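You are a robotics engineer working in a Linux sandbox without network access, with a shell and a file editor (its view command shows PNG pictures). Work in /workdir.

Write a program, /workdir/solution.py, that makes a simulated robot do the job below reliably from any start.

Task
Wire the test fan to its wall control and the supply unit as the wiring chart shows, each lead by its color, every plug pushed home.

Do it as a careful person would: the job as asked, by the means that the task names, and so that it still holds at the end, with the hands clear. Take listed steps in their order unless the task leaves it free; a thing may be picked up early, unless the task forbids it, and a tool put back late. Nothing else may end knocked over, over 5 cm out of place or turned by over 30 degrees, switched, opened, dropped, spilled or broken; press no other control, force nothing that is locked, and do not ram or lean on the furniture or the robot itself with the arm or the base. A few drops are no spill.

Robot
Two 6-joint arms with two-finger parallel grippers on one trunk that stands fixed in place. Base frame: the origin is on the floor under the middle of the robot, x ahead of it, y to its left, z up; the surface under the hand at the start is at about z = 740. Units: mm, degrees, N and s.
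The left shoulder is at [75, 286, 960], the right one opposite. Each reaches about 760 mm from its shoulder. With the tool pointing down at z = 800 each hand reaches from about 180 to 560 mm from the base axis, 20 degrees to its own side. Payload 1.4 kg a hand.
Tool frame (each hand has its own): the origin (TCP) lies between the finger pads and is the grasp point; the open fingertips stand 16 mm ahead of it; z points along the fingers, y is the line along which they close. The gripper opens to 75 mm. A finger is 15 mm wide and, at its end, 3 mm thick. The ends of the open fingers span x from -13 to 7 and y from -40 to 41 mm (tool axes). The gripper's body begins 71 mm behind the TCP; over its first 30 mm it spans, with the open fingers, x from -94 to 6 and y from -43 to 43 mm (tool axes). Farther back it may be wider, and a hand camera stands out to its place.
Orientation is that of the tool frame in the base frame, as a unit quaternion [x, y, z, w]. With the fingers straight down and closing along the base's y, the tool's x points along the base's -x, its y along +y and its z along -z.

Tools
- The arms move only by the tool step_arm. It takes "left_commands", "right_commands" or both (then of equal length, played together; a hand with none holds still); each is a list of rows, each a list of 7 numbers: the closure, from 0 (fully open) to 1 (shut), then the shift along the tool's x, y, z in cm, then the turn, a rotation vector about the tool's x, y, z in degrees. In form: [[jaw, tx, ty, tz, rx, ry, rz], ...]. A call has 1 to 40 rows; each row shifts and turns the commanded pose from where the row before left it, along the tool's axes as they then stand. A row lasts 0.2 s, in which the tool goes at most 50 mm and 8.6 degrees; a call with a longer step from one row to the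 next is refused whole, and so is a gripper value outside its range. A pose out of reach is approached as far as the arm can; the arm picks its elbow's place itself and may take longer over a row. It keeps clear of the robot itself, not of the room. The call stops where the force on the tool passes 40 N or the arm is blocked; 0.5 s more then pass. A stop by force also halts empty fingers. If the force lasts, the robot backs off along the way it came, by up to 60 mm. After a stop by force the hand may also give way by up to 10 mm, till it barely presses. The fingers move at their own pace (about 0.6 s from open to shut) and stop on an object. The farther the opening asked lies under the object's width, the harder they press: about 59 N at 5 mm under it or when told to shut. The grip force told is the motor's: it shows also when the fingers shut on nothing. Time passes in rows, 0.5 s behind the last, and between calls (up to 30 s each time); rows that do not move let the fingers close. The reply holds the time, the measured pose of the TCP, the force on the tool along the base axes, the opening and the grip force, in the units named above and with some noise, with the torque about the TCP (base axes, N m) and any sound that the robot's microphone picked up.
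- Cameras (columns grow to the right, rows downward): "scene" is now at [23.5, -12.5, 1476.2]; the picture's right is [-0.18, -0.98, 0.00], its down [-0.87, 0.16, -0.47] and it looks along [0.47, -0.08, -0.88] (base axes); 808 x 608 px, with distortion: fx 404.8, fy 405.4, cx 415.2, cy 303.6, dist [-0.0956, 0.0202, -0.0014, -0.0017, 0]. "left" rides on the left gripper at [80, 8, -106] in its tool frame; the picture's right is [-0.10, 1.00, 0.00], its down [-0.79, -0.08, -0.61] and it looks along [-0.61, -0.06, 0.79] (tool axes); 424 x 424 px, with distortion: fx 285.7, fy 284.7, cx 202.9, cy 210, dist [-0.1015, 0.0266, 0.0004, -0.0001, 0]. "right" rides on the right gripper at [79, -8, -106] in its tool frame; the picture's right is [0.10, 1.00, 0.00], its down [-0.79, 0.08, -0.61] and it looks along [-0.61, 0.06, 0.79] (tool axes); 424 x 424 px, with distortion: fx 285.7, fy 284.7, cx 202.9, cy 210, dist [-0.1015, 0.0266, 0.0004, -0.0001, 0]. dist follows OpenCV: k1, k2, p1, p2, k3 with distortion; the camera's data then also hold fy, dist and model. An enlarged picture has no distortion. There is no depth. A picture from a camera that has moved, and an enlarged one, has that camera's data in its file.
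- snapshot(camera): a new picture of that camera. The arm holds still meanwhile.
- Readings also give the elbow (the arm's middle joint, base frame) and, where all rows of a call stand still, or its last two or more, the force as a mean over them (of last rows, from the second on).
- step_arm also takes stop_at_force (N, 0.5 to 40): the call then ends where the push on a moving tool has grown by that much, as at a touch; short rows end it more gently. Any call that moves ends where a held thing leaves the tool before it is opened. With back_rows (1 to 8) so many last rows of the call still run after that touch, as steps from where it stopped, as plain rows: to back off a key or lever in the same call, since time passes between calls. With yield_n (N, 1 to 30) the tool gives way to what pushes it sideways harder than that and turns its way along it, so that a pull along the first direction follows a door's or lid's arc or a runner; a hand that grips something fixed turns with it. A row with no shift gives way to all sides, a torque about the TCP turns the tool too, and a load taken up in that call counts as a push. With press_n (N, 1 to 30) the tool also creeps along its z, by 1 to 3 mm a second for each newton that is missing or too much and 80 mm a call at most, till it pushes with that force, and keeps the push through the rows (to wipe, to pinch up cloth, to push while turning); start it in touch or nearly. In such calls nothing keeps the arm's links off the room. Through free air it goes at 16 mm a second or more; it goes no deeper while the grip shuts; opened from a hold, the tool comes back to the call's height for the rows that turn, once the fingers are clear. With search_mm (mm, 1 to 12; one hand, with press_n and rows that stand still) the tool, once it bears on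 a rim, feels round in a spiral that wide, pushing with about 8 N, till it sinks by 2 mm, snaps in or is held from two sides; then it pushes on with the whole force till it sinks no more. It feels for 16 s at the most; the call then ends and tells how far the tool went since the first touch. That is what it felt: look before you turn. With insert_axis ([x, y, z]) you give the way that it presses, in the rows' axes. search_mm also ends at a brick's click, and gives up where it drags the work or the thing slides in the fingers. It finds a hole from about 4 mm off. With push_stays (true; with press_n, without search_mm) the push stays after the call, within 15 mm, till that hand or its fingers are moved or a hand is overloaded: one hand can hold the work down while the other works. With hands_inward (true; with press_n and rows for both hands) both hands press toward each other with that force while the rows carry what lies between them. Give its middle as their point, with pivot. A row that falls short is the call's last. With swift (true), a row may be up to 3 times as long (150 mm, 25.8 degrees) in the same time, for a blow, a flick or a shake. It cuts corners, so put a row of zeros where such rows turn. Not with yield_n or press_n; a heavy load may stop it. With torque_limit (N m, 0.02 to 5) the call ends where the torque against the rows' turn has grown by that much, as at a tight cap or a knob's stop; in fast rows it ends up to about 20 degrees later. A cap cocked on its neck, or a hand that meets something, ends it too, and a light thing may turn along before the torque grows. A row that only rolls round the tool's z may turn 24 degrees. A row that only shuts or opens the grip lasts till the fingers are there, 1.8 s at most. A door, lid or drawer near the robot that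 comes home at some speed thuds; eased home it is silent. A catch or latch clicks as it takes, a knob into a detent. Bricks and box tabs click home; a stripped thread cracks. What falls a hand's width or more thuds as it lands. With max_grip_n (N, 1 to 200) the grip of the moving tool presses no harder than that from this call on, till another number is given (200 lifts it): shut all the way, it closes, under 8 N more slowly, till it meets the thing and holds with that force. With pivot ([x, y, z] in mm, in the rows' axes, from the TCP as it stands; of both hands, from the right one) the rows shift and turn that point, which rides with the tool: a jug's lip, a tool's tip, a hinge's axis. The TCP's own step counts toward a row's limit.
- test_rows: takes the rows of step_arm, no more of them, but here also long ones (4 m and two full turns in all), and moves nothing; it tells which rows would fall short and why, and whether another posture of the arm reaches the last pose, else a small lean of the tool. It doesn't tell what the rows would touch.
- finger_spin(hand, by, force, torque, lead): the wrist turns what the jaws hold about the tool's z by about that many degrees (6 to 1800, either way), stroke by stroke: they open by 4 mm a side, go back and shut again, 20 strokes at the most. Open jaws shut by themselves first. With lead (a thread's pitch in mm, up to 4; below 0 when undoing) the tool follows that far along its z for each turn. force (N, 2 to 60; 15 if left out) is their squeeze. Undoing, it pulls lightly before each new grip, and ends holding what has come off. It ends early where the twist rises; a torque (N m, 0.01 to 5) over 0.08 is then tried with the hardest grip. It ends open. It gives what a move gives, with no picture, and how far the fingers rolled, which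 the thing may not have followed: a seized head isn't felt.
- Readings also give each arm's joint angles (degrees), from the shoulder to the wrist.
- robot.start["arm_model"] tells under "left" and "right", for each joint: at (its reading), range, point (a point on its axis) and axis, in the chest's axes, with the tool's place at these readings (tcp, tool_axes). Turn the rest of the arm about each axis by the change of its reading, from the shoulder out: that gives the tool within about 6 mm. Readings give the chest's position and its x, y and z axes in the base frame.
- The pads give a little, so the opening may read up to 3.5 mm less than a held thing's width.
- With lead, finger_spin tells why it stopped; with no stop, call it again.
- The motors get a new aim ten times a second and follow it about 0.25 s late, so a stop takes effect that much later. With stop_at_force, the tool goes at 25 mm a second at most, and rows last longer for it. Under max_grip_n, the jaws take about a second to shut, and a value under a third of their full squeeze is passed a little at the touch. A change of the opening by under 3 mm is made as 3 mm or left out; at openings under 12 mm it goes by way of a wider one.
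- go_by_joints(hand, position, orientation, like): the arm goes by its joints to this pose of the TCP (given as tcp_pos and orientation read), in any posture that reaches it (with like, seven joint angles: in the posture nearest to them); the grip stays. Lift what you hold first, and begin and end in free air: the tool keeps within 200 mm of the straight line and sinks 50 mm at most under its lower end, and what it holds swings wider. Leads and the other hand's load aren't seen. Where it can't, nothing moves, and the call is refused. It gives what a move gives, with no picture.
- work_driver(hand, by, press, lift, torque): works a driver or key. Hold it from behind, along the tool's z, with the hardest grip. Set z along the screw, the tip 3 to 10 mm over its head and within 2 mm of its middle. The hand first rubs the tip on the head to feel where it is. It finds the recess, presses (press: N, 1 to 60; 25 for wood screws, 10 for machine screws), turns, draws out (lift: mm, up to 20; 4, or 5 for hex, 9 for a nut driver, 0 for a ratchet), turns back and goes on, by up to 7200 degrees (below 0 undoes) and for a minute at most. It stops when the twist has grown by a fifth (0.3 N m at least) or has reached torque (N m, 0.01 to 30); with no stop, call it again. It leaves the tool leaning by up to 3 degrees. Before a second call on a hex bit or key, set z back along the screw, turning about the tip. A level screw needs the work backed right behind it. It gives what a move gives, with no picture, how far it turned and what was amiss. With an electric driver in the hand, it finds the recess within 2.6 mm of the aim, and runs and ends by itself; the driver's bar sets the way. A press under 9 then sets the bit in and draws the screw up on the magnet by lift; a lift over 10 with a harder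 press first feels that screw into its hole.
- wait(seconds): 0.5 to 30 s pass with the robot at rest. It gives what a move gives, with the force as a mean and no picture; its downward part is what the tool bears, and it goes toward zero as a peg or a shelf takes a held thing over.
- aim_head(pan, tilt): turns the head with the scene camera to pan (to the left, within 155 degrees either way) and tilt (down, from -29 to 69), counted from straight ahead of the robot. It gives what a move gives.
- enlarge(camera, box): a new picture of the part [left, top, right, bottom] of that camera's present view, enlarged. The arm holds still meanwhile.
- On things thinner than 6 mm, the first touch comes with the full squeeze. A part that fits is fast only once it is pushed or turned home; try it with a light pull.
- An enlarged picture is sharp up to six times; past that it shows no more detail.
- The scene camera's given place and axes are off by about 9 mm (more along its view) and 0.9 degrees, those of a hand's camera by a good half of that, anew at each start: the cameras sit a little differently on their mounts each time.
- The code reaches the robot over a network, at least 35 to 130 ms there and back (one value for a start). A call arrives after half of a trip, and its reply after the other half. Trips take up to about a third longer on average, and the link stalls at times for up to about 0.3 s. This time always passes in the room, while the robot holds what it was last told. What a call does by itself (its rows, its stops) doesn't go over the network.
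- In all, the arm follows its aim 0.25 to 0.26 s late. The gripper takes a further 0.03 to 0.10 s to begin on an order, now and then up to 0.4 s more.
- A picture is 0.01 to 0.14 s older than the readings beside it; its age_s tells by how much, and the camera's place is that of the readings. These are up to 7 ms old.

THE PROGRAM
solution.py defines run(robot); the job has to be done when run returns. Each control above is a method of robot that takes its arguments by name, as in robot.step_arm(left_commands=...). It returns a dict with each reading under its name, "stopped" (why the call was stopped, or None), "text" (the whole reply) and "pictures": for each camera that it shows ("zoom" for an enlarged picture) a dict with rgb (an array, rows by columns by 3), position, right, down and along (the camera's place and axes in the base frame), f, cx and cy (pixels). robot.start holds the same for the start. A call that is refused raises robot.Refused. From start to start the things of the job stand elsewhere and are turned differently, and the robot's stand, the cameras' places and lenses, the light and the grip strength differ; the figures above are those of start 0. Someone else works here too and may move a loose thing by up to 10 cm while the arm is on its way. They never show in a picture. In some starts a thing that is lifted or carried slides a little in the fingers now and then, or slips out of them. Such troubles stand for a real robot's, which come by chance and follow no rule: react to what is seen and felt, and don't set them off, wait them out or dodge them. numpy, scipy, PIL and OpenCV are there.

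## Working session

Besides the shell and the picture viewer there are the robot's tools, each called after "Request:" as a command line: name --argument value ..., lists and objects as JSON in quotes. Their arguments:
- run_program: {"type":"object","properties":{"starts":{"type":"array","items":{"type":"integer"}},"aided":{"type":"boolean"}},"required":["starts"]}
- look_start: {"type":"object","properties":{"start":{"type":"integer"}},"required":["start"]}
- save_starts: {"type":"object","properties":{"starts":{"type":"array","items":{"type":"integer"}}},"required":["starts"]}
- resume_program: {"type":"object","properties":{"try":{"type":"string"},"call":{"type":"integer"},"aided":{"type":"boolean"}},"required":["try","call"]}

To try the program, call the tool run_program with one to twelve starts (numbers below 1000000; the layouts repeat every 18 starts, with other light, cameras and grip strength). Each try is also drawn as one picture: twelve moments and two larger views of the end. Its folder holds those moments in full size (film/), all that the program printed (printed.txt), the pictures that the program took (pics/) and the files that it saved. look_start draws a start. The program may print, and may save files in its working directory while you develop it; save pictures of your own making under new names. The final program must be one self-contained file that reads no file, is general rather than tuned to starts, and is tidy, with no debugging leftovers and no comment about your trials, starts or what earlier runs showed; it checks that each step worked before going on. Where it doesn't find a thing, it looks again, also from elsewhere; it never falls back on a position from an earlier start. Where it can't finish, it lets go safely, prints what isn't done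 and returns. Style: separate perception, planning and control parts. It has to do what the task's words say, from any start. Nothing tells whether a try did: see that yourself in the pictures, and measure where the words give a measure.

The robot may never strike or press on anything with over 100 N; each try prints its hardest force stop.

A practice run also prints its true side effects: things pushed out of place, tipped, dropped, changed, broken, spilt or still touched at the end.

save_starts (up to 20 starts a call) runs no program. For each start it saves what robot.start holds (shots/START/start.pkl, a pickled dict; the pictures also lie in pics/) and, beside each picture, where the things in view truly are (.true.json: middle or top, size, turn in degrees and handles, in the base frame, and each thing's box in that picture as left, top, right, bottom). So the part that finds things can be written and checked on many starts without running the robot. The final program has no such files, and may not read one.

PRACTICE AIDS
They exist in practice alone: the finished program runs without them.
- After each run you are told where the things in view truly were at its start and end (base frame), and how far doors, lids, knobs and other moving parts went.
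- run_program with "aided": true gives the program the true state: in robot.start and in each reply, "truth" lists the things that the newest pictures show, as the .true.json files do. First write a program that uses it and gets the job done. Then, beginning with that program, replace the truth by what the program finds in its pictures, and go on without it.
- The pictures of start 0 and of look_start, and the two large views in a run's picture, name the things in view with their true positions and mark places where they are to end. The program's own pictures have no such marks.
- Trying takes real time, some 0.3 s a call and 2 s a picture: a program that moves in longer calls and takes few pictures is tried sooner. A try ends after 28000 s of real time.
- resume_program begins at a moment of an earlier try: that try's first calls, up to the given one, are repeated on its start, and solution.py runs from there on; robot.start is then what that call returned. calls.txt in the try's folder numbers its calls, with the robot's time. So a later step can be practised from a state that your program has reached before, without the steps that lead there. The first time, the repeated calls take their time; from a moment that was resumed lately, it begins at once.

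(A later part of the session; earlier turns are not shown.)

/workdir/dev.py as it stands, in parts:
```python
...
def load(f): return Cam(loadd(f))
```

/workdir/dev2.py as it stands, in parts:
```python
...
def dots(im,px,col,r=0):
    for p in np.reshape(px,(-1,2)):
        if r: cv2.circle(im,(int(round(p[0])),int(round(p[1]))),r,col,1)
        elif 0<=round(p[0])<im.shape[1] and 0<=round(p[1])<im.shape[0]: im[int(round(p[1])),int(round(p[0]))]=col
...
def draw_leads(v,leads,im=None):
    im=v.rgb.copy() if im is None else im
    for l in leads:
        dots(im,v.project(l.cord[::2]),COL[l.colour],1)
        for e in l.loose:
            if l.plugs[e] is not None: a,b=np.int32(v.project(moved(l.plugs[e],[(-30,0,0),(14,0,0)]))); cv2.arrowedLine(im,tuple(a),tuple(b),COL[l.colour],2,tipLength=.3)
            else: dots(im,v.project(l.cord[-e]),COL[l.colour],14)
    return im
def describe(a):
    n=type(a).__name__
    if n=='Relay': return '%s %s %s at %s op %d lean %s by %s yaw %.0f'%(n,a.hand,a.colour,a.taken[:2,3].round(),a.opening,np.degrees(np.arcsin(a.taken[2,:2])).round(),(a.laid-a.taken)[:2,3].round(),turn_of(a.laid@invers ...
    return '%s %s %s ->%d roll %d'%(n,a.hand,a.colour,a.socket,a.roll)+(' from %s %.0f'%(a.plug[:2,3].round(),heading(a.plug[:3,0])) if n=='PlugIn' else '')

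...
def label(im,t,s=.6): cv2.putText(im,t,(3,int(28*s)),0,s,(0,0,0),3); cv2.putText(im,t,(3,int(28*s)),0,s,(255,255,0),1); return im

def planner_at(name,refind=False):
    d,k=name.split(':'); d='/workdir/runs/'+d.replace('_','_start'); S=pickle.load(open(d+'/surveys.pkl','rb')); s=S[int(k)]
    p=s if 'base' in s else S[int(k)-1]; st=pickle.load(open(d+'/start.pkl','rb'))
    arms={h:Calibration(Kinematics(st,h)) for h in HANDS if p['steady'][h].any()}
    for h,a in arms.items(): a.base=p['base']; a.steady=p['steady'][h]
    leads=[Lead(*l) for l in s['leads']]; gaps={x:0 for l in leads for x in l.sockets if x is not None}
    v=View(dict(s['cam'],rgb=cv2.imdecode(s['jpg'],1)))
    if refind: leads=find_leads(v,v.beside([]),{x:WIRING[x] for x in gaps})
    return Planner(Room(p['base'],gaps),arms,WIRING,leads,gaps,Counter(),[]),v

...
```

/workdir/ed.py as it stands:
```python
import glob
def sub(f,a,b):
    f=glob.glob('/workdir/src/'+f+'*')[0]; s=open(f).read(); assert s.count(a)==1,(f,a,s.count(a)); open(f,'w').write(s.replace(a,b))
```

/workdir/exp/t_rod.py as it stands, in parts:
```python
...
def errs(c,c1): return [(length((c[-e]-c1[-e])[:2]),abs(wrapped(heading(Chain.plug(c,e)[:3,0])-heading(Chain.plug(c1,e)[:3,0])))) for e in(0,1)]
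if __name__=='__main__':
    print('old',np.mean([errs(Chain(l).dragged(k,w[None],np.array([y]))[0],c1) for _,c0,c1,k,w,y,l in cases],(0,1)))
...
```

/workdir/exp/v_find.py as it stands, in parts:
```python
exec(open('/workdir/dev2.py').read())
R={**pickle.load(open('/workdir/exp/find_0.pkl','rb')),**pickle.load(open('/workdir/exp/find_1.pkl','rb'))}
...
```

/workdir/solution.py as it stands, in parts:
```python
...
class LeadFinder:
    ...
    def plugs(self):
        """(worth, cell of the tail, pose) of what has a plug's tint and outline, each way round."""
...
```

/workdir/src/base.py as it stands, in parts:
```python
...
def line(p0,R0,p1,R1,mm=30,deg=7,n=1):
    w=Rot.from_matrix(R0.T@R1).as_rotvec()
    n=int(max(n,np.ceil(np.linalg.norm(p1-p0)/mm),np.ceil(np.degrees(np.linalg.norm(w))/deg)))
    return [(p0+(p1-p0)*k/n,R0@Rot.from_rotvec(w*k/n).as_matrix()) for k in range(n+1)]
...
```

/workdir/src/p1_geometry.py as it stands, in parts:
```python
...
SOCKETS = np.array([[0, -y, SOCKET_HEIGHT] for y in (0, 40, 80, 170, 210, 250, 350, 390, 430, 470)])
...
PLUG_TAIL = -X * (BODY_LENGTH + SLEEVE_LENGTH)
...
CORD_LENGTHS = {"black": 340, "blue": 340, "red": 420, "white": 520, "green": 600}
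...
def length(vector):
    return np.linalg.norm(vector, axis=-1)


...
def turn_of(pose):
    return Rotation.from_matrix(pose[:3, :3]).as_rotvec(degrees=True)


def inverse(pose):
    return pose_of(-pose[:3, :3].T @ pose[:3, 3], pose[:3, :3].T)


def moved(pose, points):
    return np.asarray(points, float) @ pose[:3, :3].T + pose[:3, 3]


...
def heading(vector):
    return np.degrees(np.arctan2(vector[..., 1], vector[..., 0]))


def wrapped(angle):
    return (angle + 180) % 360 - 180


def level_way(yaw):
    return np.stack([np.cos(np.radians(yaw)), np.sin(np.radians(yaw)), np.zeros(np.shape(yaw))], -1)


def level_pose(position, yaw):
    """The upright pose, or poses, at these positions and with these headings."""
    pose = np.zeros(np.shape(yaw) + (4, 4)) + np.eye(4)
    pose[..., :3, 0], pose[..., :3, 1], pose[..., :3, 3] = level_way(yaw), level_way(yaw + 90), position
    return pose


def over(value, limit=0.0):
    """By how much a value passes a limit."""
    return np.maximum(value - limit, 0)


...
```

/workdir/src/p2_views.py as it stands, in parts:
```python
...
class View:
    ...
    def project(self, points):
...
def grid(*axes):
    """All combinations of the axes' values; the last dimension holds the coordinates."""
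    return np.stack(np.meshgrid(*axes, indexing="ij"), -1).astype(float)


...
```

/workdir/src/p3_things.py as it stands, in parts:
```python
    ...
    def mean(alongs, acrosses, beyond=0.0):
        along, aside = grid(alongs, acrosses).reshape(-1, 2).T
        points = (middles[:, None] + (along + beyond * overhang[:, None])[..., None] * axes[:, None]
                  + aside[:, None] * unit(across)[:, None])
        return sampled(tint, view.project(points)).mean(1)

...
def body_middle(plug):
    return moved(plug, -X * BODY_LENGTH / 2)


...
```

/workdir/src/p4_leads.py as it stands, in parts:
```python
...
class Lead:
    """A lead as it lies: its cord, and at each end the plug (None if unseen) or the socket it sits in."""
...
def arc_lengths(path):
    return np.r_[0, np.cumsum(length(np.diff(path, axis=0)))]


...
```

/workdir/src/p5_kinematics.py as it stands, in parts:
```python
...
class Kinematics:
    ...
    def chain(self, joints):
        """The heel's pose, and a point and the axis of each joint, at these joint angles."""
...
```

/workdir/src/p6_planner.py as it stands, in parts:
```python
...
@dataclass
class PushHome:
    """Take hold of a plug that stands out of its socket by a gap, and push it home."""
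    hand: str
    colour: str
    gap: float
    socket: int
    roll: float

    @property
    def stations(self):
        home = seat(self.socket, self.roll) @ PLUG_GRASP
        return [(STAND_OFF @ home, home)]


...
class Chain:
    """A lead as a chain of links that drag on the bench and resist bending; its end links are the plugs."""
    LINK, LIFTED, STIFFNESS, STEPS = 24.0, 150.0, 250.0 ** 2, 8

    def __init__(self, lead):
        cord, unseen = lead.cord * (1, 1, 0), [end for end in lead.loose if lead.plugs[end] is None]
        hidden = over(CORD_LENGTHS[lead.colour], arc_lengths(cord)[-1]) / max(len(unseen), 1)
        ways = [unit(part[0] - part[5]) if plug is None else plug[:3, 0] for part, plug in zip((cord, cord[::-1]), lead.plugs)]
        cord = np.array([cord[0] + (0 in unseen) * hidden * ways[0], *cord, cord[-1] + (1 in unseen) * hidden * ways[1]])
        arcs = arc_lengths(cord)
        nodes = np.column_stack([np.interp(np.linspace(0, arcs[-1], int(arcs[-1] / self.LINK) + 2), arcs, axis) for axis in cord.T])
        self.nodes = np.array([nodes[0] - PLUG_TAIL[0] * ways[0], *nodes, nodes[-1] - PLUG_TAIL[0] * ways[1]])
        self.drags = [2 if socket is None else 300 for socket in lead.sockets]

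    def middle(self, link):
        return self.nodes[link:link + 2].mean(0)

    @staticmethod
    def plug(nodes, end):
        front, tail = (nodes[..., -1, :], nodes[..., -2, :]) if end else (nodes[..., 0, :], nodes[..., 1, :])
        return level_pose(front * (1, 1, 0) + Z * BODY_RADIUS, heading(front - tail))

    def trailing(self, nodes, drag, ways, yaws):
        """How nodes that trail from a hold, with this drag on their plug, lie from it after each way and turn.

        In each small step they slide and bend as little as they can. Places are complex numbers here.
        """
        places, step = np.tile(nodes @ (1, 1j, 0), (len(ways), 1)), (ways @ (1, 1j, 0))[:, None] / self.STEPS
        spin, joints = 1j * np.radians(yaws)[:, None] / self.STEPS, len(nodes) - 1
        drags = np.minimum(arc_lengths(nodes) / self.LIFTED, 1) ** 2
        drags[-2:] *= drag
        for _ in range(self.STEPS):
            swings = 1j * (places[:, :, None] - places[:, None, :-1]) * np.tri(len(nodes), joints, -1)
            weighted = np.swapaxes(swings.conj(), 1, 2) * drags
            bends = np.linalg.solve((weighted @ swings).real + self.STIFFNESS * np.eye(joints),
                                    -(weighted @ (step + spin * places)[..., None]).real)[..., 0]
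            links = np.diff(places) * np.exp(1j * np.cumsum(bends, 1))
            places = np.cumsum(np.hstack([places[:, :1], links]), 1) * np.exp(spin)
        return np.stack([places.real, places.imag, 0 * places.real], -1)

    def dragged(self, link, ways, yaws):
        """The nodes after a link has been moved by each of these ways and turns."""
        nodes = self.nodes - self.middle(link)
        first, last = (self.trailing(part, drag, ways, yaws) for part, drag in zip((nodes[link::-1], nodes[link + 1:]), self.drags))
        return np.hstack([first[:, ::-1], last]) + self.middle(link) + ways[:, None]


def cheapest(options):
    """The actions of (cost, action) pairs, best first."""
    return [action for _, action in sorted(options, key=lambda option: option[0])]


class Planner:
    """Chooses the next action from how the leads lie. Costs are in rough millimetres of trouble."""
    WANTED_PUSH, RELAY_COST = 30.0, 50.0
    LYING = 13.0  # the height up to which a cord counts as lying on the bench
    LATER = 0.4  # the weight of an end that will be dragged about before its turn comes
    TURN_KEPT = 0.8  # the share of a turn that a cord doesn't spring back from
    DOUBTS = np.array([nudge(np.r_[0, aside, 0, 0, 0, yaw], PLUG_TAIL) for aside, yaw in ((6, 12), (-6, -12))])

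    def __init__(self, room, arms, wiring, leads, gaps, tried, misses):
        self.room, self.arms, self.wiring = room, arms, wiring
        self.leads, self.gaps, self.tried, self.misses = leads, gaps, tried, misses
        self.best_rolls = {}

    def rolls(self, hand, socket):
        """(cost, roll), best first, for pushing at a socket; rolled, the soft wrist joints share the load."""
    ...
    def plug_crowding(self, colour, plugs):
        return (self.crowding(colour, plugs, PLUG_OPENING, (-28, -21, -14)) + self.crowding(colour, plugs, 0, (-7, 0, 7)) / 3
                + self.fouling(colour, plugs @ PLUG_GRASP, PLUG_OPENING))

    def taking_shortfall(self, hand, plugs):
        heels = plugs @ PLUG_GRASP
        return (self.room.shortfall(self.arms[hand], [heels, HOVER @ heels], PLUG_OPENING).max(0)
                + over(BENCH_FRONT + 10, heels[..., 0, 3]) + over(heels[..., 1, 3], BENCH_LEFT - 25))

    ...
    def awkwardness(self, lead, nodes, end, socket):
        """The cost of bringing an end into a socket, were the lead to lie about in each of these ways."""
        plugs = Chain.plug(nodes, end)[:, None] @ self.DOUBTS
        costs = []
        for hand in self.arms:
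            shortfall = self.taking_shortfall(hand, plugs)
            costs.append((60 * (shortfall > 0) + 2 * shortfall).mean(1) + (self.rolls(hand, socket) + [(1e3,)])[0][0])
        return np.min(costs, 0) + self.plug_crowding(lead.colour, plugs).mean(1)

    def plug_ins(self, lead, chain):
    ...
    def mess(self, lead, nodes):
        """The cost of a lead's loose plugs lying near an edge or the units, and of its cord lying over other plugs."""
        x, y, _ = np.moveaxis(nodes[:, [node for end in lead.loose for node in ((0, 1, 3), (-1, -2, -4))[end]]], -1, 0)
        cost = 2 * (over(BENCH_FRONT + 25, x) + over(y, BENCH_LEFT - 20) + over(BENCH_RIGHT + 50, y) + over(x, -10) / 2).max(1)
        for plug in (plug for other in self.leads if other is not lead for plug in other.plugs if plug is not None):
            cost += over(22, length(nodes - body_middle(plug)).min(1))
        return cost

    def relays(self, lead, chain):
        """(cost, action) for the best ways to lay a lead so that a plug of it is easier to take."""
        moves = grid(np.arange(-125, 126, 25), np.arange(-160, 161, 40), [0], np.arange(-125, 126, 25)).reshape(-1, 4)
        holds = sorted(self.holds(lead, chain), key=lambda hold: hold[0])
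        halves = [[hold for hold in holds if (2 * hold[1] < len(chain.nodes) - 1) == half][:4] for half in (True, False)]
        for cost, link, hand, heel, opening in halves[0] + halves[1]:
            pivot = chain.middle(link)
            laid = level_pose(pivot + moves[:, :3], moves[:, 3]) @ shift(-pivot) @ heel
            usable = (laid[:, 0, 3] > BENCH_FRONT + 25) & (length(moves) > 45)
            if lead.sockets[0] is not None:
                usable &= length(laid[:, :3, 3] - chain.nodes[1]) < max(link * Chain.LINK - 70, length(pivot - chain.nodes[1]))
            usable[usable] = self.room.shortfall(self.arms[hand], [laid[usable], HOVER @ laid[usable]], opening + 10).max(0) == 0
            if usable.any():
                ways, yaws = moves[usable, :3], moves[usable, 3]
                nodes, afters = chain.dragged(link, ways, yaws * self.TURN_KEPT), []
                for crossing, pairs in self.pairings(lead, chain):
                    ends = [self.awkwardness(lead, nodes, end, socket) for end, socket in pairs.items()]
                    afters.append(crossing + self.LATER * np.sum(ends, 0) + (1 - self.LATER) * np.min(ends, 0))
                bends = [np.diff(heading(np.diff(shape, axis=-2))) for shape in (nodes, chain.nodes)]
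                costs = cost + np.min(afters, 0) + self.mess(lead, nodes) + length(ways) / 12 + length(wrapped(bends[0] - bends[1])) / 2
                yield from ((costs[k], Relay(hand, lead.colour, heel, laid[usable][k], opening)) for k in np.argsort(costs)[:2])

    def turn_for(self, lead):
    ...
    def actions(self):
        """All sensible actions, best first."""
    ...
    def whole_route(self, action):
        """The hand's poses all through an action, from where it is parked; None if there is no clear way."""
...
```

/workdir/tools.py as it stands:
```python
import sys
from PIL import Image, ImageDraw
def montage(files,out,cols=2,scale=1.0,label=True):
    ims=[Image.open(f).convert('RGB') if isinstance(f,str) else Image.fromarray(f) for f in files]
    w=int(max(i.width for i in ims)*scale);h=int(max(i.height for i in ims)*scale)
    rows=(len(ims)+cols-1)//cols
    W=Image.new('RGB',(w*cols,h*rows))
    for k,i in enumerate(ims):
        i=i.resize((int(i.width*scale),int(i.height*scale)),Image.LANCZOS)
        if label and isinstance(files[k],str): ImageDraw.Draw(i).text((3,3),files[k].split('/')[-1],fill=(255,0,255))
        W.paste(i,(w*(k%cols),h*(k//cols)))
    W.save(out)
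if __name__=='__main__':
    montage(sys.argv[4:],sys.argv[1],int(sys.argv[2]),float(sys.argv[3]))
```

View /workdir/pics/m.png

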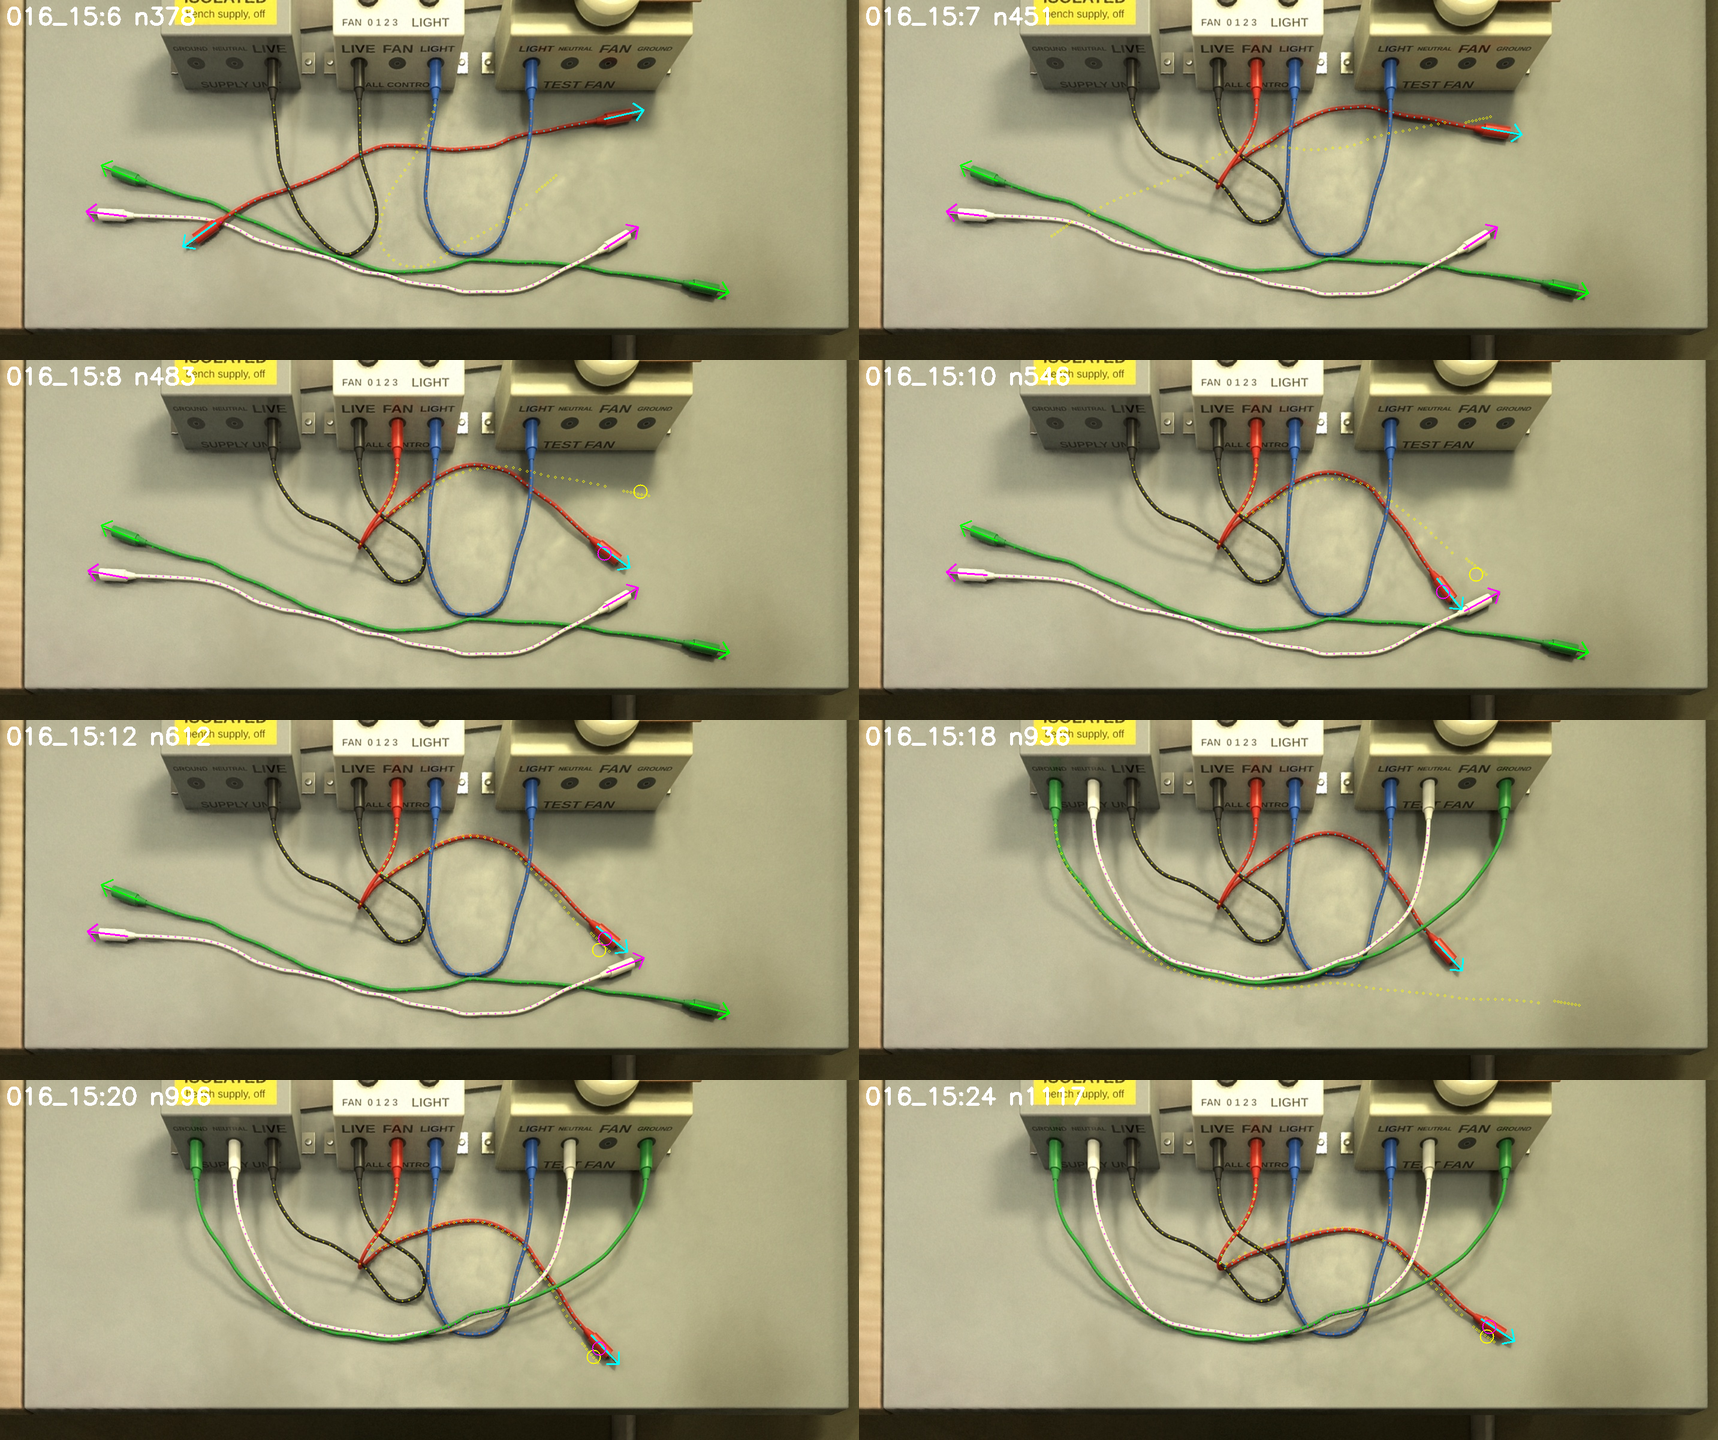

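```bash
cd /workdir && cat > exp/t_chain.py <<'E'
exec(open('/workdir/dev2.py').read())
D=[]; B=[]
for d in sorted(glob.glob('/workdir/runs/01[5-9]_*')+glob.glob('/workdir/runs/02*')):
    if not os.path.exists(d+'/surveys.pkl'): continue
    S=pickle.load(open(d+'/surveys.pkl','rb'))
    for k,(s,t) in enumerate(zip(S,S[1:])):
        if not s.get('action') or s['action'][0]=='PushHome': continue
        n,A=s['action']; a,b=([Lead(*l) for l in x['leads'] if l[0]==A['colour']] for x in(s,t))
        if not a or not b: continue
        a,b=a[0],b[0]
        if any(l.plugs[e] is None or abs(arc_lengths(l.cord)[-1]-CORD_LENGTHS[l.colour])>110 for l in(a,b) for e in l.loose) or not b.loose: continue
        ca,cb=Chain(a),Chain(b)
        if n=='Relay':
            if len(a.loose)!=len(b.loose): continue
            link=np.argmin([length((ca.middle(i)-A['taken'][:3,3])[:2]) for i in range(len(ca.nodes)-1)]); M=A['laid']@inverse(A['taken'])
            way=moved(M,ca.middle(link))-ca.middle(link); yaw=turn_of(M)[2]
            if cKDTree(ca.nodes).query(cb.nodes)[0].max()<4: continue
            ends=a.loose
        else:
            if len(b.loose)!=1 or len(a.loose)!=2: continue
            e=int(length((a.plugs[1]-A['plug'])[:3,3])<5); link=e*(len(ca.nodes)-2); ends=[1-e]
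            way=(SOCKETS[A['socket']]+PLUG_TAIL/2-ca.middle(link))*(1,1,0); yaw=-heading(A['plug'][:3,0])
        D.append(dict(id=os.path.basename(d).replace('start','')+':%d'%k,n=n,a=a,b=b,link=link,way=way*(1,1,0),yaw=yaw,ends=ends))
        for e in b.loose:
            N=cb.nodes[::-1] if e else cb.nodes; h=heading(np.diff(N,axis=0))[:10]
            if len(h)==10: B.append(wrapped(np.diff(h)))
def errors():
    out=[]
    for c in D:
        ch=Chain(c['a']); N=ch.dragged(c['link'],c['way'][None],np.array([c['yaw']*(getattr(Planner,'TURN_KEPT',1) if c['n']=='Relay' else 1)]),*([c['ends']] if hasattr(Chain,'sprung') else []))[0]
        for e in c['ends']:
            p=Chain.plug(N,e); q=min((c['b'].plugs[x] for x in c['b'].loose),key=lambda q:length((q-p)[:3,3]))
            away=c['link'] if e==0 else len(N)-2-c['link']
            out.append(('plugin' if c['n']!='Relay' else 'plug' if away==0 else 'near' if away<7 else 'far',length((body_middle(q)-body_middle(p))[:2]),wrapped(heading(q[:3,0])-heading(p[:3,0])),c['id'],c['yaw']))
    return out
def report():
    E=errors()
    for k in('plug','near','far','plugin'):
        e=np.abs([x[1:3] for x in E if x[0]==k]); print(k,len(e),'median',np.median(e,0),'mean',e.mean(0),'p85',np.percentile(e,85,axis=0))
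if __name__=='__main__':
    B=np.array(B); print(len(B)); print(np.percentile(np.abs(B),[50,80,95,99],axis=0)); print(np.percentile(np.abs(np.cumsum(B,1)),[50,80,95,99],axis=0)); report()
E
python3 exp/t_chain.py
```

```text
194
[[  4.17   4.41   3.8    5.55   6.93   9.67   7.73   7.59   7.5 ]
 [  7.88   8.05   8.75  10.59  11.74  15.86  14.71  14.63  14.58]
 [ 12.33  12.72  18.02  20.58  19.19  25.22  25.96  26.64  30.69]
 [ 22.06  35.04  36.5   31.01  24.32  35.09  66.14  61.   117.56]]
[[  4.17   5.     7.05   7.79   9.83  14.39  20.94  22.73  29.69]
 [  7.88  10.35  12.94  17.7   26.47  33.59  40.92  51.5   64.86]
 [ 12.33  18.32  23.11  36.98  49.55  57.74  69.59  78.32 113.79]
 [ 22.06  47.95  84.44  99.74 100.55 100.6  110.3  134.33 152.7 ]]
plug 60 median [8.36 9.  ] mean [10.68 14.72] p85 [16.63 34.15]
near 23 median [19.84 15.8 ] mean [30.16 20.77] p85 [57.22 32.92]
far 30 median [9.35 6.09] mean [12.84  6.91] p85 [23.91 12.22]
plugin 81 median [23.1   9.69] mean [29.68 13.38] p85 [50.83 23.36]
```

```bash
cd /workdir && python3 - <<'E'
from ed import sub
sub('p6','''    def dragged(self, link, ways, yaws):
        """The nodes after a link has been moved by each of these ways and turns."""
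        nodes = self.nodes - self.middle(link)
        first, last = (self.trailing(part, drag, ways, yaws) for part, drag in zip((nodes[link::-1], nodes[link + 1:]), self.drags))
        return np.hstack([first[:, ::-1], last]) + self.middle(link) + ways[:, None]
''','''    def sprung(self, nodes):
        """The nodes after their last end is let go: the nearer the end, the less of a bend friction can hold."""
        links = np.diff(nodes, axis=1)
        bends = wrapped(np.diff(heading(links), prepend=0))
        held = self.BEND_HELD + self.GROW * np.arange(bends.shape[1])[::-1] ** 2
        held[:-self.SPRUNG] = 180
        links = length(links)[..., None] * level_way(np.cumsum(np.clip(bends, -held, held), 1))
        return np.cumsum(np.hstack([nodes[:, :1], links]), 1)

    def dragged(self, link, ways, yaws, free_ends):
        """The nodes after a link has been moved by each of these ways and turns."""
        nodes = self.nodes - self.middle(link)
        first, last = (self.trailing(part, drag, ways, yaws) for part, drag in zip((nodes[link::-1], nodes[link + 1:]), self.drags))
        nodes = np.hstack([first[:, ::-1], last]) + self.middle(link) + ways[:, None]
        for end in (0, 1):
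            nodes = self.sprung(nodes[:, ::-1]) if end in free_ends else nodes[:, ::-1]
        return nodes
''')
sub('p6',"""250.0 ** 2, 8
""","""250.0 ** 2, 8
    BEND_HELD, GROW, SPRUNG = 5.0, 0.6, 7
""")
E
cat > exp/t_chain2.py <<'E'
__name__='x'; exec(open('/workdir/exp/t_chain.py').read())
def loss():
    E=errors(); return np.mean([np.mean([min(x[1],60)+min(abs(x[2]),45) for x in E if x[0]==k]) for k in('plug','plug','near','far','plugin')])
P=dict(BEND_HELD=[0.,2.,4.,6.,9.],GROW=[.1,.3,.6,1.2],SPRUNG=[3,5,7],STIFFNESS=[100.**2,170.**2,250.**2,400.**2,600.**2],LIFTED=[60.,100.,150.,220.,300.])
best=loss(); print(best)
for r in range(2):
    for k,vs in P.items():
        res=[]
        for v in vs: setattr(Chain,k,v); res.append(loss())
        setattr(Chain,k,vs[np.argmin(res)]); print(k,getattr(Chain,k),np.array(res))
report()
print([(x[3],round(x[1]),round(x[2]),round(x[4])) for x in errors() if x[0] in('plug','near') and abs(x[2])>17])
E
python3 exp/t_chain2.py
```

```text
34.81155670616876
BEND_HELD 9.0 [40.76 37.56 35.42 34.38 33.44]
GROW 1.2 [39.52 35.43 33.44 31.51]
SPRUNG 3 [31.28 31.64 31.51]
STIFFNESS 62500.0 [34.25 31.79 31.28 31.56 32.77]
LIFTED 150.0 [31.78 31.48 31.28 31.43 32.08]
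BEND_HELD 9.0 [35.06 33.14 32.07 31.53 31.28]
GROW 1.2 [31.72 31.6  31.46 31.28]
SPRUNG 3 [31.28 31.64 31.51]
STIFFNESS 62500.0 [34.25 31.79 31.28 31.56 32.77]
LIFTED 150.0 [31.78 31.48 31.28 31.43 32.08]
plug 60 median [9.25 8.11] mean [15.12 11.38] p85 [20.58 15.9 ]
near 23 median [19.95 15.8 ] mean [30.62 18.83] p85 [58.9  33.47]
far 30 median [9.59 5.94] mean [13.02  6.82] p85 [23.82 12.22]
plugin 81 median [23.1   9.79] mean [29.81 13.26] p85 [51.65 23.42]
[('015_1:6', 8, -18, -50), ('015_10:12', 26, 18, 0), ('015_16:5', 27, -31, -25), ('015_4:19', 29, 36, 75), ('015_7:2', 68, -71, 0), ('015_7:3', 30, -28, -100), ('015_7:4', 60, -51, -50), ('015_7:5', 87, -102, -50), ('016_1:13', 7, 35, 50), ('016_13:1', 12, -20, -50), ('016_15:7', 26, -18, 25), ('016_15:26', 15, -18, 0), ('016_2:4', 72, 22, -25), ('016_4:7', 20, -30, 0), ('016_6:13', 58, 19, -50), ('016_6:14', 14, -23, -50), ('016_6:28', 112, -34, -75), ('016_6:30', 21, -24, -50)]
```

```bash
cd /workdir && cat > exp/t_chain3.py <<'E'
__name__='x'; exec(open('/workdir/exp/t_chain.py').read())
R=[]
for c in D:
    ch=Chain(c['a'])
    if c['n']=='Relay' and c['link'] in(0,len(ch.nodes)-2):
        e=int(c['link']>0); N=ch.dragged(c['link'],c['way'][None],np.array([c['yaw']]),[])[0]
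        p=Chain.plug(N,e); q=min((c['b'].plugs[x] for x in c['b'].loose),key=lambda q:length((q-p)[:3,3]))
        f=lambda N:np.cumsum(-wrapped(np.diff(heading(np.diff(N[::-1] if e else N,axis=0)))))[[1,3,5]]
        R.append((c['id'],round(c['yaw']),(c['way']@c['a'].plugs[e][:3,:3])[:2].round(),f(ch.nodes).round(),f(N).round(),round(wrapped(heading(q[:3,0])-heading(p[:3,0]))),(moved(inverse(p),body_middle(q))+15*X)[:2].round()))
for r in sorted(R,key=lambda r:r[4][1]): print(*r)
E
python3 exp/t_chain3.py
```

```text
015_7:5 -50 [ 46. -11.] [ -60. -136. -119.] [ -80. -158. -148.] 5 [2. 5.]
015_7:3 -100 [-13. -38.] [  1. -45. -54.] [ -72. -135. -141.] 48 [-13.  28.]
016_13:6 -50 [-22.  45.] [-2. -3. -0.] [-51. -77. -82.] 30 [ 8. -2.]
015_7:2 0 [  -7. -109.] [-19. -71. -44.] [ -3. -73. -39.] -28 [31.  4.]
015_10:5 -25 [-50.  40.] [-6. -7.  3.] [-32. -49. -40.] 15 [18. 10.]
016_2:2 -25 [-3. 50.] [-4. -6.  4.] [-31. -47. -42.] 5 [8. 4.]
016_6:11 -50 [-42. -22.] [  4.  -3. -22.] [-18. -47. -81.] 2 [6. 4.]
015_1:6 -50 [ 75. -29.] [-7. -4.  5.] [-34. -45. -48.] -1 [ 1. -2.]
015_3:20 -25 [-40.   4.] [-9. -2. -5.] [-29. -36. -43.] 12 [16.  0.]
015_0:17 0 [-43.  25.] [-10. -22. -37.] [-13. -31. -49.] 3 [8. 4.]
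016_15:2 0 [-14.  48.] [ -7. -14.  -4.] [-18. -30. -19.] -3 [6. 4.]
016_6:32 0 [  -2. -100.] [-24. -51. -12.] [ -8. -30.  16.] -7 [6. 0.]
016_2:9 -25 [  38. -126.] [-14. -38. -50.] [ -3. -24. -41.] -3 [2. 1.]
015_0:13 0 [-41.  28.] [-14. -15. -26.] [-18. -23. -36.] 2 [4. 3.]
016_6:0 0 [35. 78.] [ 5. -4. 17.] [ -8. -23.  -7.] 1 [ 5. -2.]
016_2:3 0 [47. -7.] [-13. -26. -31.] [-14. -22. -23.] 3 [6. 6.]
016_17:0 0 [-37.  52.] [17.  2. 19.] [  2. -19.   9.] 4 [ 1. -7.]
016_9:7 -25 [ 37. -30.] [  3.  -1. -11.] [-12. -19. -29.] -1 [3. 4.]
015_3:15 -25 [-40.  -6.] [-5.  1.  6.] [-18. -17. -17.] 3 [3. 1.]
016_12:10 -25 [  3. -50.] [-9.  5.  4.] [-15.  -8. -14.] 1 [ 6. -2.]
015_10:12 0 [-41. -23.] [-3. -8.  0.] [-2. -7.  4.] 18 [26. -1.]
015_16:19 -25 [ -5. -50.] [-10.   4.   1.] [-16.  -7. -16.] -1 [4. 4.]
016_2:14 -25 [ -0. -50.] [-8.  6.  3.] [-14.  -7. -14.] -2 [ 5. -3.]
016_6:10 0 [162.   8.] [  5.  -2. -20.] [-6. -6. -8.] -2 [8. 3.]
015_14:1 25 [-71.  36.] [-2. -6. 21.] [-9. -5. 42.] 8 [10. -7.]
016_4:9 25 [ 3. 50.] [-16. -18.  -2.] [-8. -5. 13.] 11 [4. 0.]
016_6:25 -25 [ -6. -50.] [-10.   7.  10.] [-16.  -5.  -6.] 1 [ 8. -2.]
016_1:8 0 [-42. -21.] [  1.  -5. -24.] [ 11.   2. -23.] 0 [ 6. -2.]
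016_5:0 0 [-15. -48.] [  5. -12.  11.] [16.  3. 27.] 0 [8. 1.]
016_9:5 0 [-73.  82.] [ 7. 15.  3.] [  1.   6. -17.] -15 [6. 2.]
016_5:3 0 [94.  3.] [11.  1. 33.] [18.  7. 25.] 0 [ 3. -2.]
016_4:33 -25 [  7. -47.] [ 2. 21. 36.] [-0. 10. 15.] 3 [8. 0.]
015_3:7 0 [-84.   5.] [-2. -2.  5.] [10. 12. 12.] -12 [ 5. -2.]
016_15:3 0 [ -1. -75.] [ -2.  -5. -26.] [14. 18. -3.] -1 [-0.  4.]
016_9:0 0 [-16. -47.] [ 1.  6. 17.] [11. 21. 33.] -2 [11. -3.]
016_4:32 0 [35. 36.] [ 7. 36. 59.] [-1. 22. 42.] 5 [ 7. -4.]
016_4:31 0 [-61. -19.] [ 3. 18. 25.] [-0. 26. 44.] 10 [19. -5.]
016_8:2 0 [ 113. -108.] [  4.  -3. -11.] [24. 27. 18.] -4 [6. 3.]
016_15:26 0 [-25. -59.] [9. 8. 1.] [26. 30. 20.] -28 [14. -1.]
016_4:21 25 [-32.  24.] [ 1. 14. 35.] [ 6. 30. 62.] 2 [7. 3.]
016_4:26 25 [-35.  32.] [-2. 11. 19.] [ 2. 30. 51.] 5 [ 17. -12.]
015_10:10 50 [37. 16.] [ -6. -18. -12.] [25. 31. 44.] -6 [ 8. -5.]
016_15:28 25 [-38. -11.] [4. 4. 7.] [20. 32. 42.] -19 [40. -9.]
016_15:18 25 [ 37. -34.] [ 14.   7. -24.] [36. 44. 24.] -29 [8. 3.]
016_15:27 50 [-0.  0.] [  3.  -5. -21.] [38. 51. 41.] -22 [25. -6.]
016_11:0 25 [ 33. -33.] [ -4.  22. -19.] [20. 52. 20.] 0 [ 1. -3.]
016_15:9 25 [-17. -44.] [  6.   1. -23.] [46. 57. 25.] -39 [11. -2.]
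016_15:12 25 [-15. -45.] [  7.   3. -24.] [47. 58. 24.] -38 [10. -0.]
016_15:10 50 [-0. -0.] [  7.  -0. -29.] [49. 64. 38.] -45 [13. -3.]
016_15:11 50 [-0. -0.] [  6.   1. -26.] [47. 64. 40.] -44 [12. -1.]
016_15:19 50 [0. 0.] [ 11.   5. -11.] [49. 64. 55.] -45 [ 8. -0.]
016_15:24 50 [-0.  0.] [ 10.   8. -11.] [46. 65. 53.] -46 [12. -6.]
016_15:15 50 [-0. -0.] [ 11.   2. -27.] [53. 66. 40.] -44 [ 7. -2.]
016_15:23 50 [-0. -0.] [12.  9. -9.] [48. 66. 56.] -48 [ 8. -3.]
016_15:8 50 [ 15. -20.] [  7.  -1. -27.] [50. 67. 48.] -50 [ 7. -4.]
016_15:22 50 [-0. -0.] [12.  9. -9.] [49. 67. 57.] -46 [11. -5.]
016_15:25 50 [ 12. -22.] [ 10.   8. -10.] [47. 67. 59.] -36 [ 27. -12.]
016_15:20 50 [-0.  0.] [ 12.   9. -13.] [50. 68. 53.] -45 [ 9. -4.]
016_15:21 50 [-0. -0.] [14. 10. -9.] [51. 69. 57.] -49 [ 8. -2.]
016_15:7 25 [-26. -81.] [  1.   2. -16.] [52. 74. 47.] -52 [14. -1.]
```

```bash
cd /workdir && python3 - <<'E'
from ed import sub
s=open('src/p6_planner.py').read()
a=s.index('    def sprung('); b=s.index('def cheapest(')
s=s[:a]+'''    def dragged(self, link, ways, yaws):
        """The nodes after a link has been moved by each of these ways and turns."""
        nodes = self.nodes - self.middle(link)
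        first, last = (self.trailing(part, drag, ways, yaws) for part, drag in zip((nodes[link::-1], nodes[link + 1:]), self.drags))
        return np.hstack([first[:, ::-1], last]) + self.middle(link) + ways[:, None]


'''+s[b:]
open('src/p6_planner.py','w').write(s)
sub('p6',"    BEND_HELD, GROW, SPRUNG = 5.0, 0.6, 7\n","")
sub('p6','''    def trailing(''','''    @staticmethod
    def bends(nodes):
        return wrapped(np.diff(heading(np.diff(nodes, axis=-2))))

    def trailing(''')
sub('p6',"    TURN_KEPT = 0.8  # the share of a turn that a cord doesn't spring back from\n","    BEND_KEPT = 28.0  # a loose end that is bent by much more springs straight\n")
sub('p6',"yaws * self.TURN_KEPT","yaws")
sub('p6','''                bends = [np.diff(heading(np.diff(shape, axis=-2))) for shape in (nodes, chain.nodes)]
                costs = cost + np.min(afters, 0) + self.mess(lead, nodes) + length(ways) / 12 + length(wrapped(bends[0] - bends[1])) / 2
''','''                costs = cost + np.min(afters, 0) + self.mess(lead, nodes) + length(ways) / 12
                costs += length(Chain.bends(nodes) - Chain.bends(chain.nodes)) / 2
''')
sub('p6','''        return np.min(costs, 0) + self.plug_crowding(lead.colour, plugs).mean(1)
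''','''        bend = np.abs(Chain.bends(nodes[:, -6:] if end else nodes[:, :6]).sum(1))
        return np.min(costs, 0) + self.plug_crowding(lead.colour, plugs).mean(1) + 4 * over(bend, self.BEND_KEPT)
''')
sub('p6','''                usable &= length(laid[:, :3, 3] - chain.nodes[1]) < max(link * Chain.LINK - 70, length(pivot - chain.nodes[1]))
''','''                tether = CORD_LENGTHS[lead.colour] - arc_lengths(chain.nodes[link:-1])[-1] - 45
                usable &= length(laid[:, :3, 3] - chain.nodes[1]) < max(tether, length(pivot - chain.nodes[1]))
''')
E
cat > exp/v_plan.py <<'E'
# python3 exp/v_plan.py 016_15:8 ...: planned action with predicted shape, and the headings each arm can pick
exec(open('/workdir/dev2.py').read())
ims=[]
for name in sys.argv[1:]:
    P,v=planner_at(name,True); t=time.time(); A=[]
    for a in P.actions():
        if P.whole_route(a) is not None: A.append(a)
        if len(A)==2: break
    print(name,'%.1fs'%(time.time()-t),[describe(a) for a in A]); im=draw_leads(v,P.leads)
    if os.environ.get('FAN'):
        G=grid(np.arange(-240,-20,50),np.arange(-650,151,50),[6],np.arange(0,360,10))
        for h,c,r in(('left',(255,255,255),22),('right',(0,0,0),14)):
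            ok=P.taking_shortfall(h,level_pose(G[...,:3],G[...,3]))==0
            for g in G[ok]: cv2.line(im,*map(tuple,np.int32(v.project([g[:3]+(r-7)*level_way(g[3]),g[:3]+r*level_way(g[3])]))),c,1)
    for a in A[:1]:
        lead=[l for l in P.leads if l.colour==a.colour][0]; ch=Chain(lead)
        if isinstance(a,Relay):
            link=np.argmin([length((ch.middle(i)-a.taken[:3,3])[:2]) for i in range(len(ch.nodes)-1)]); M=a.laid@inverse(a.taken)
            N=ch.dragged(link,(moved(M,ch.middle(link))-ch.middle(link))[None],turn_of(M)[2:])[0]
            cv2.polylines(im,[np.int32(v.project(N))],False,(255,0,255),3); dots(im,v.project(a.taken[:3,3]),(255,255,0),12); dots(im,v.project(a.laid[:3,3]),(255,0,255),12)
        elif isinstance(a,PlugIn): dots(im,v.project(a.plug[:3,3]),(0,255,0),25)
    ims.append(label(im,name,1))
montage(ims,'/workdir/pics/m.png',2,.68)
E
FAN=1 python3 exp/v_plan.py 016_15:7 016_15:20 016_4:31 016_4:2 016_6:30 016_2:2
```

```text
016_15:7 0.3s ['Relay right red at [ -36. -421.] op 17 lean [-15. -12.] by [-49. -40.] yaw 25', 'Relay right red at [ -39. -434.] op 17 lean [ 0. 12.] by [-53. -40.] yaw 25']
016_15:20 0.4s ['Relay right red at [-168. -411.] op 17 lean [-15.   0.] by [ 52. -82.] yaw 50', 'Relay right red at [-168. -411.] op 17 lean [-15.   0.] by [ 27. -82.] yaw 50']
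016_4:31 0.0s ['PlugIn right green ->9 roll 50 from [ -75. -532.] -56', 'PlugIn right green ->9 roll 60 from [ -75. -532.] -56']Traceback (most recent call last):
  File "/workdir/exp/v_plan.py", line 13, in <module>
    ok=P.taking_shortfall(h,level_pose(G[...,:3],G[...,3]))==0
       ~~~~~~~~~~~~~~~~~~^^^^^^^^^^^^^^^^^^^^^^^^^^^^^^^^^^
  File "/workdir/src/p6_planner.py", line 217, in taking_shortfall
    return (self.room.shortfall(self.arms[hand], [heels, HOVER @ heels], PLUG_OPENING).max(0)
                                ~~~~~~~~~^^^^^^
KeyError: 'left'
```

View /workdir/pics/m.png

```text
The path /workdir/pics/m.png does not exist. Please provide a valid path.
```

```bash
cd /workdir && sed -i "s/            ok=P.taking/            if h not in P.arms: continue\n            ok=P.taking/" exp/v_plan.py && python3 - <<'E'
import pickle,glob,re
for d in sorted(glob.glob('runs/016_*')):
    L=pickle.load(open(d+'/log.pkl','rb'))
    for i,(n,k,r,_) in enumerate(L):
        if r and ((n=='test_rows' and 'fall short' in r['text']) or 'out of reach' in r['text']): print(d[5:],i,n,re.sub(r'\s+',' ',r['text'])[:330])
E
FAN=1 python3 exp/v_plan.py 016_15:7 016_15:20 016_4:31 016_4:2 016_6:30 016_2:2
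```

```text
016_start13 138 step_arm clock: 171.9 left_tcp_pos: [376.4, 299.8, 1205.5] left_orientation: [0.003, 0.797, -0.001, 0.604] left_contact_force: [1.1, -1.0, -0.3] left_moment: [0.02, 0.02, -0.02] left_width: 17.1 left_grip_force: 0.0 left_joint angles: [-0.2, -32.0, 0.0, 105.0, 32.7, 89.5, -0.2] left_elbow: [-60.1, 300.1, 1183.9] right_tcp_pos: [404.5, 27
016_start13 152 step_arm clock: 197.0 left_tcp_pos: [376.5, 301.1, 1206.4] left_orientation: [0.001, 0.796, 0.0, 0.605] left_contact_force: [-0.5, -0.7, -0.7] left_moment: [0.03, 0.02, 0.04] left_width: 17.1 left_grip_force: 0.0 left_joint angles: [-0.4, -32.0, 0.0, 104.9, 32.7, 89.4, -0.2] left_elbow: [-60.0, 298.9, 1184.0] right_tcp_pos: [404.6, 270.2
016_start4 844 test_rows right hand would fall short: row 36, 37, 38, 39, 40 (row 36: the arm would meet the robot's body; short by 3.0 mm and 3.0 degrees; no clear posture reaches the last pose from here; it does with the tool turned by [3.0, 14.0, 4.0] degrees about the base axes)
016_start4 845 test_rows right hand would fall short: row 36, 37, 38, 39, 40 (row 36: the arm would meet the robot's body; short by 8.0 mm and 7.0 degrees; no clear posture reaches the last pose from here; it does with the tool turned by [2.0, 14.0, 6.0] degrees about the base axes)
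016_start4 943 test_rows right hand would fall short: row 36, 37, 38, 39, 40 (row 36: the arm would meet the robot's body; short by 4.0 mm and 4.0 degrees; no clear posture reaches the last pose from here; it does with the tool turned by [3.0, 14.0, 4.0] degrees about the base axes)
016_start4 944 test_rows right hand would fall short: row 36, 37, 38, 39, 40 (row 36: the arm would meet the robot's body; short by 9.0 mm and 8.0 degrees; no clear posture reaches the last pose from here; it does with the tool turned by [2.0, 14.0, 6.0] degrees about the base axes)
016_start4 976 test_rows right hand would fall short: row 27, 28, 29, 30, 31, 32, 33, 34 (row 27: the arm would meet the robot's body; short by 3.0 mm and 4.0 degrees; no clear posture reaches the last pose from here; it does with the tool turned by [3.0, 14.0, 4.0] degrees about the base axes)
016_start4 977 test_rows right hand would fall short: row 28, 29, 30, 31, 32, 33, 34, 35 (row 28: the arm would meet the robot's body; short by 5.0 mm and 8.0 degrees; no clear posture reaches the last pose from here; it does with the tool turned by [2.0, 14.0, 6.0] degrees about the base axes)
016_start4 1009 test_rows right hand would fall short: row 27, 28 (row 27: the arm would meet the robot's body; short by 56.0 mm and 1.0 degrees; another posture of the arm reaches the last pose)
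016_start4 1010 test_rows right hand would fall short: row 27, 28 (row 27: the arm would meet the robot's body; short by 56.0 mm and 1.0 degrees; another posture of the arm reaches the last pose)
016_start4 1145 test_rows right hand would fall short: row 34, 35, 36, 37, 38, 39, 40 (row 34: the arm would meet the robot's body; short by 4.0 mm and 3.0 degrees; no clear posture reaches the last pose from here; it does with the tool turned by [3.0, 14.0, 4.0] degrees about the base axes)
016_start4 1146 test_rows right hand would fall short: row 34, 35, 36, 37, 38, 39, 40 (row 34: the arm would meet the robot's body; short by 3.0 mm and 3.0 degrees; no clear posture reaches the last pose from here; it does with the tool turned by [2.0, 14.0, 6.0] degrees about the base axes)
016_start4 1177 test_rows right hand would fall short: row 34, 35, 36, 37, 38, 39, 40 (row 34: the arm would meet the robot's body; short by 3.0 mm and 2.0 degrees; no clear posture reaches the last pose from here; it does with the tool turned by [3.0, 14.0, 4.0] degrees about the base axes)
016_start4 1178 test_rows right hand would fall short: row 34, 35, 36, 37, 38, 39, 40 (row 34: the arm would meet the robot's body; short by 9.0 mm and 5.0 degrees; no clear posture reaches the last pose from here; it does with the tool turned by [2.0, 14.0, 6.0] degrees about the base axes)
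016_start4 1209 test_rows right hand would fall short: row 25, 26, 27, 28, 29, 30, 31, 32 (row 25: the arm would meet the robot's body; short by 2.0 mm and 5.0 degrees; no clear posture reaches the last pose from here; it does with the tool turned by [3.0, 14.0, 4.0] degrees about the base axes)
016_start4 1210 test_rows right hand would fall short: row 33, 34, 35, 36, 37, 38, 39, 40 (row 33: the arm would meet the robot's body; short by 8.0 mm and 6.0 degrees; no clear posture reaches the last pose from here; it does with the tool turned by [2.0, 14.0, 6.0] degrees about the base axes)
016_start8 10 test_rows left hand would fall short: row 26 (row 26: the arm can't take that pose from this posture; short by 20.0 mm and 2.0 degrees; no clear posture reaches the last pose from here; it does with the tool turned by [-10.0, -4.0, -10.0] degrees about the base axes)
016_15:7 0.3s ['Relay right red at [ -36. -421.] op 17 lean [-15. -12.] by [-49. -40.] yaw 25', 'Relay right red at [ -39. -434.] op 17 lean [ 0. 12.] by [-53. -40.] yaw 25']
016_15:20 0.4s ['Relay right red at [-168. -411.] op 17 lean [-15.   0.] by [ 52. -82.] yaw 50', 'Relay right red at [-168. -411.] op 17 lean [-15.   0.] by [ 27. -82.] yaw 50']
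016_4:31 0.1s ['PlugIn right green ->9 roll 50 from [ -75. -532.] -56', 'PlugIn right green ->9 roll 60 from [ -75. -532.] -56']
016_4:2 0.0s ['PlugIn right black ->2 roll 0 from [ -65. -148.] 47', 'PlugIn right black ->2 roll -10 from [ -65. -148.] 47']
016_6:30 0.0s ['PlugIn right black ->2 roll 30 from [-176. -132.] 127', 'PlugIn right black ->2 roll 40 from [-176. -132.] 127']
016_2:2 0.9s ['Relay left blue at [ -25. -118.] op 17 lean [-15.  12.] by [-125.    0.] yaw -0', 'Relay left blue at [-18.  94.] op 24 lean [0. 0.] by [-50.  40.] yaw -0']
```

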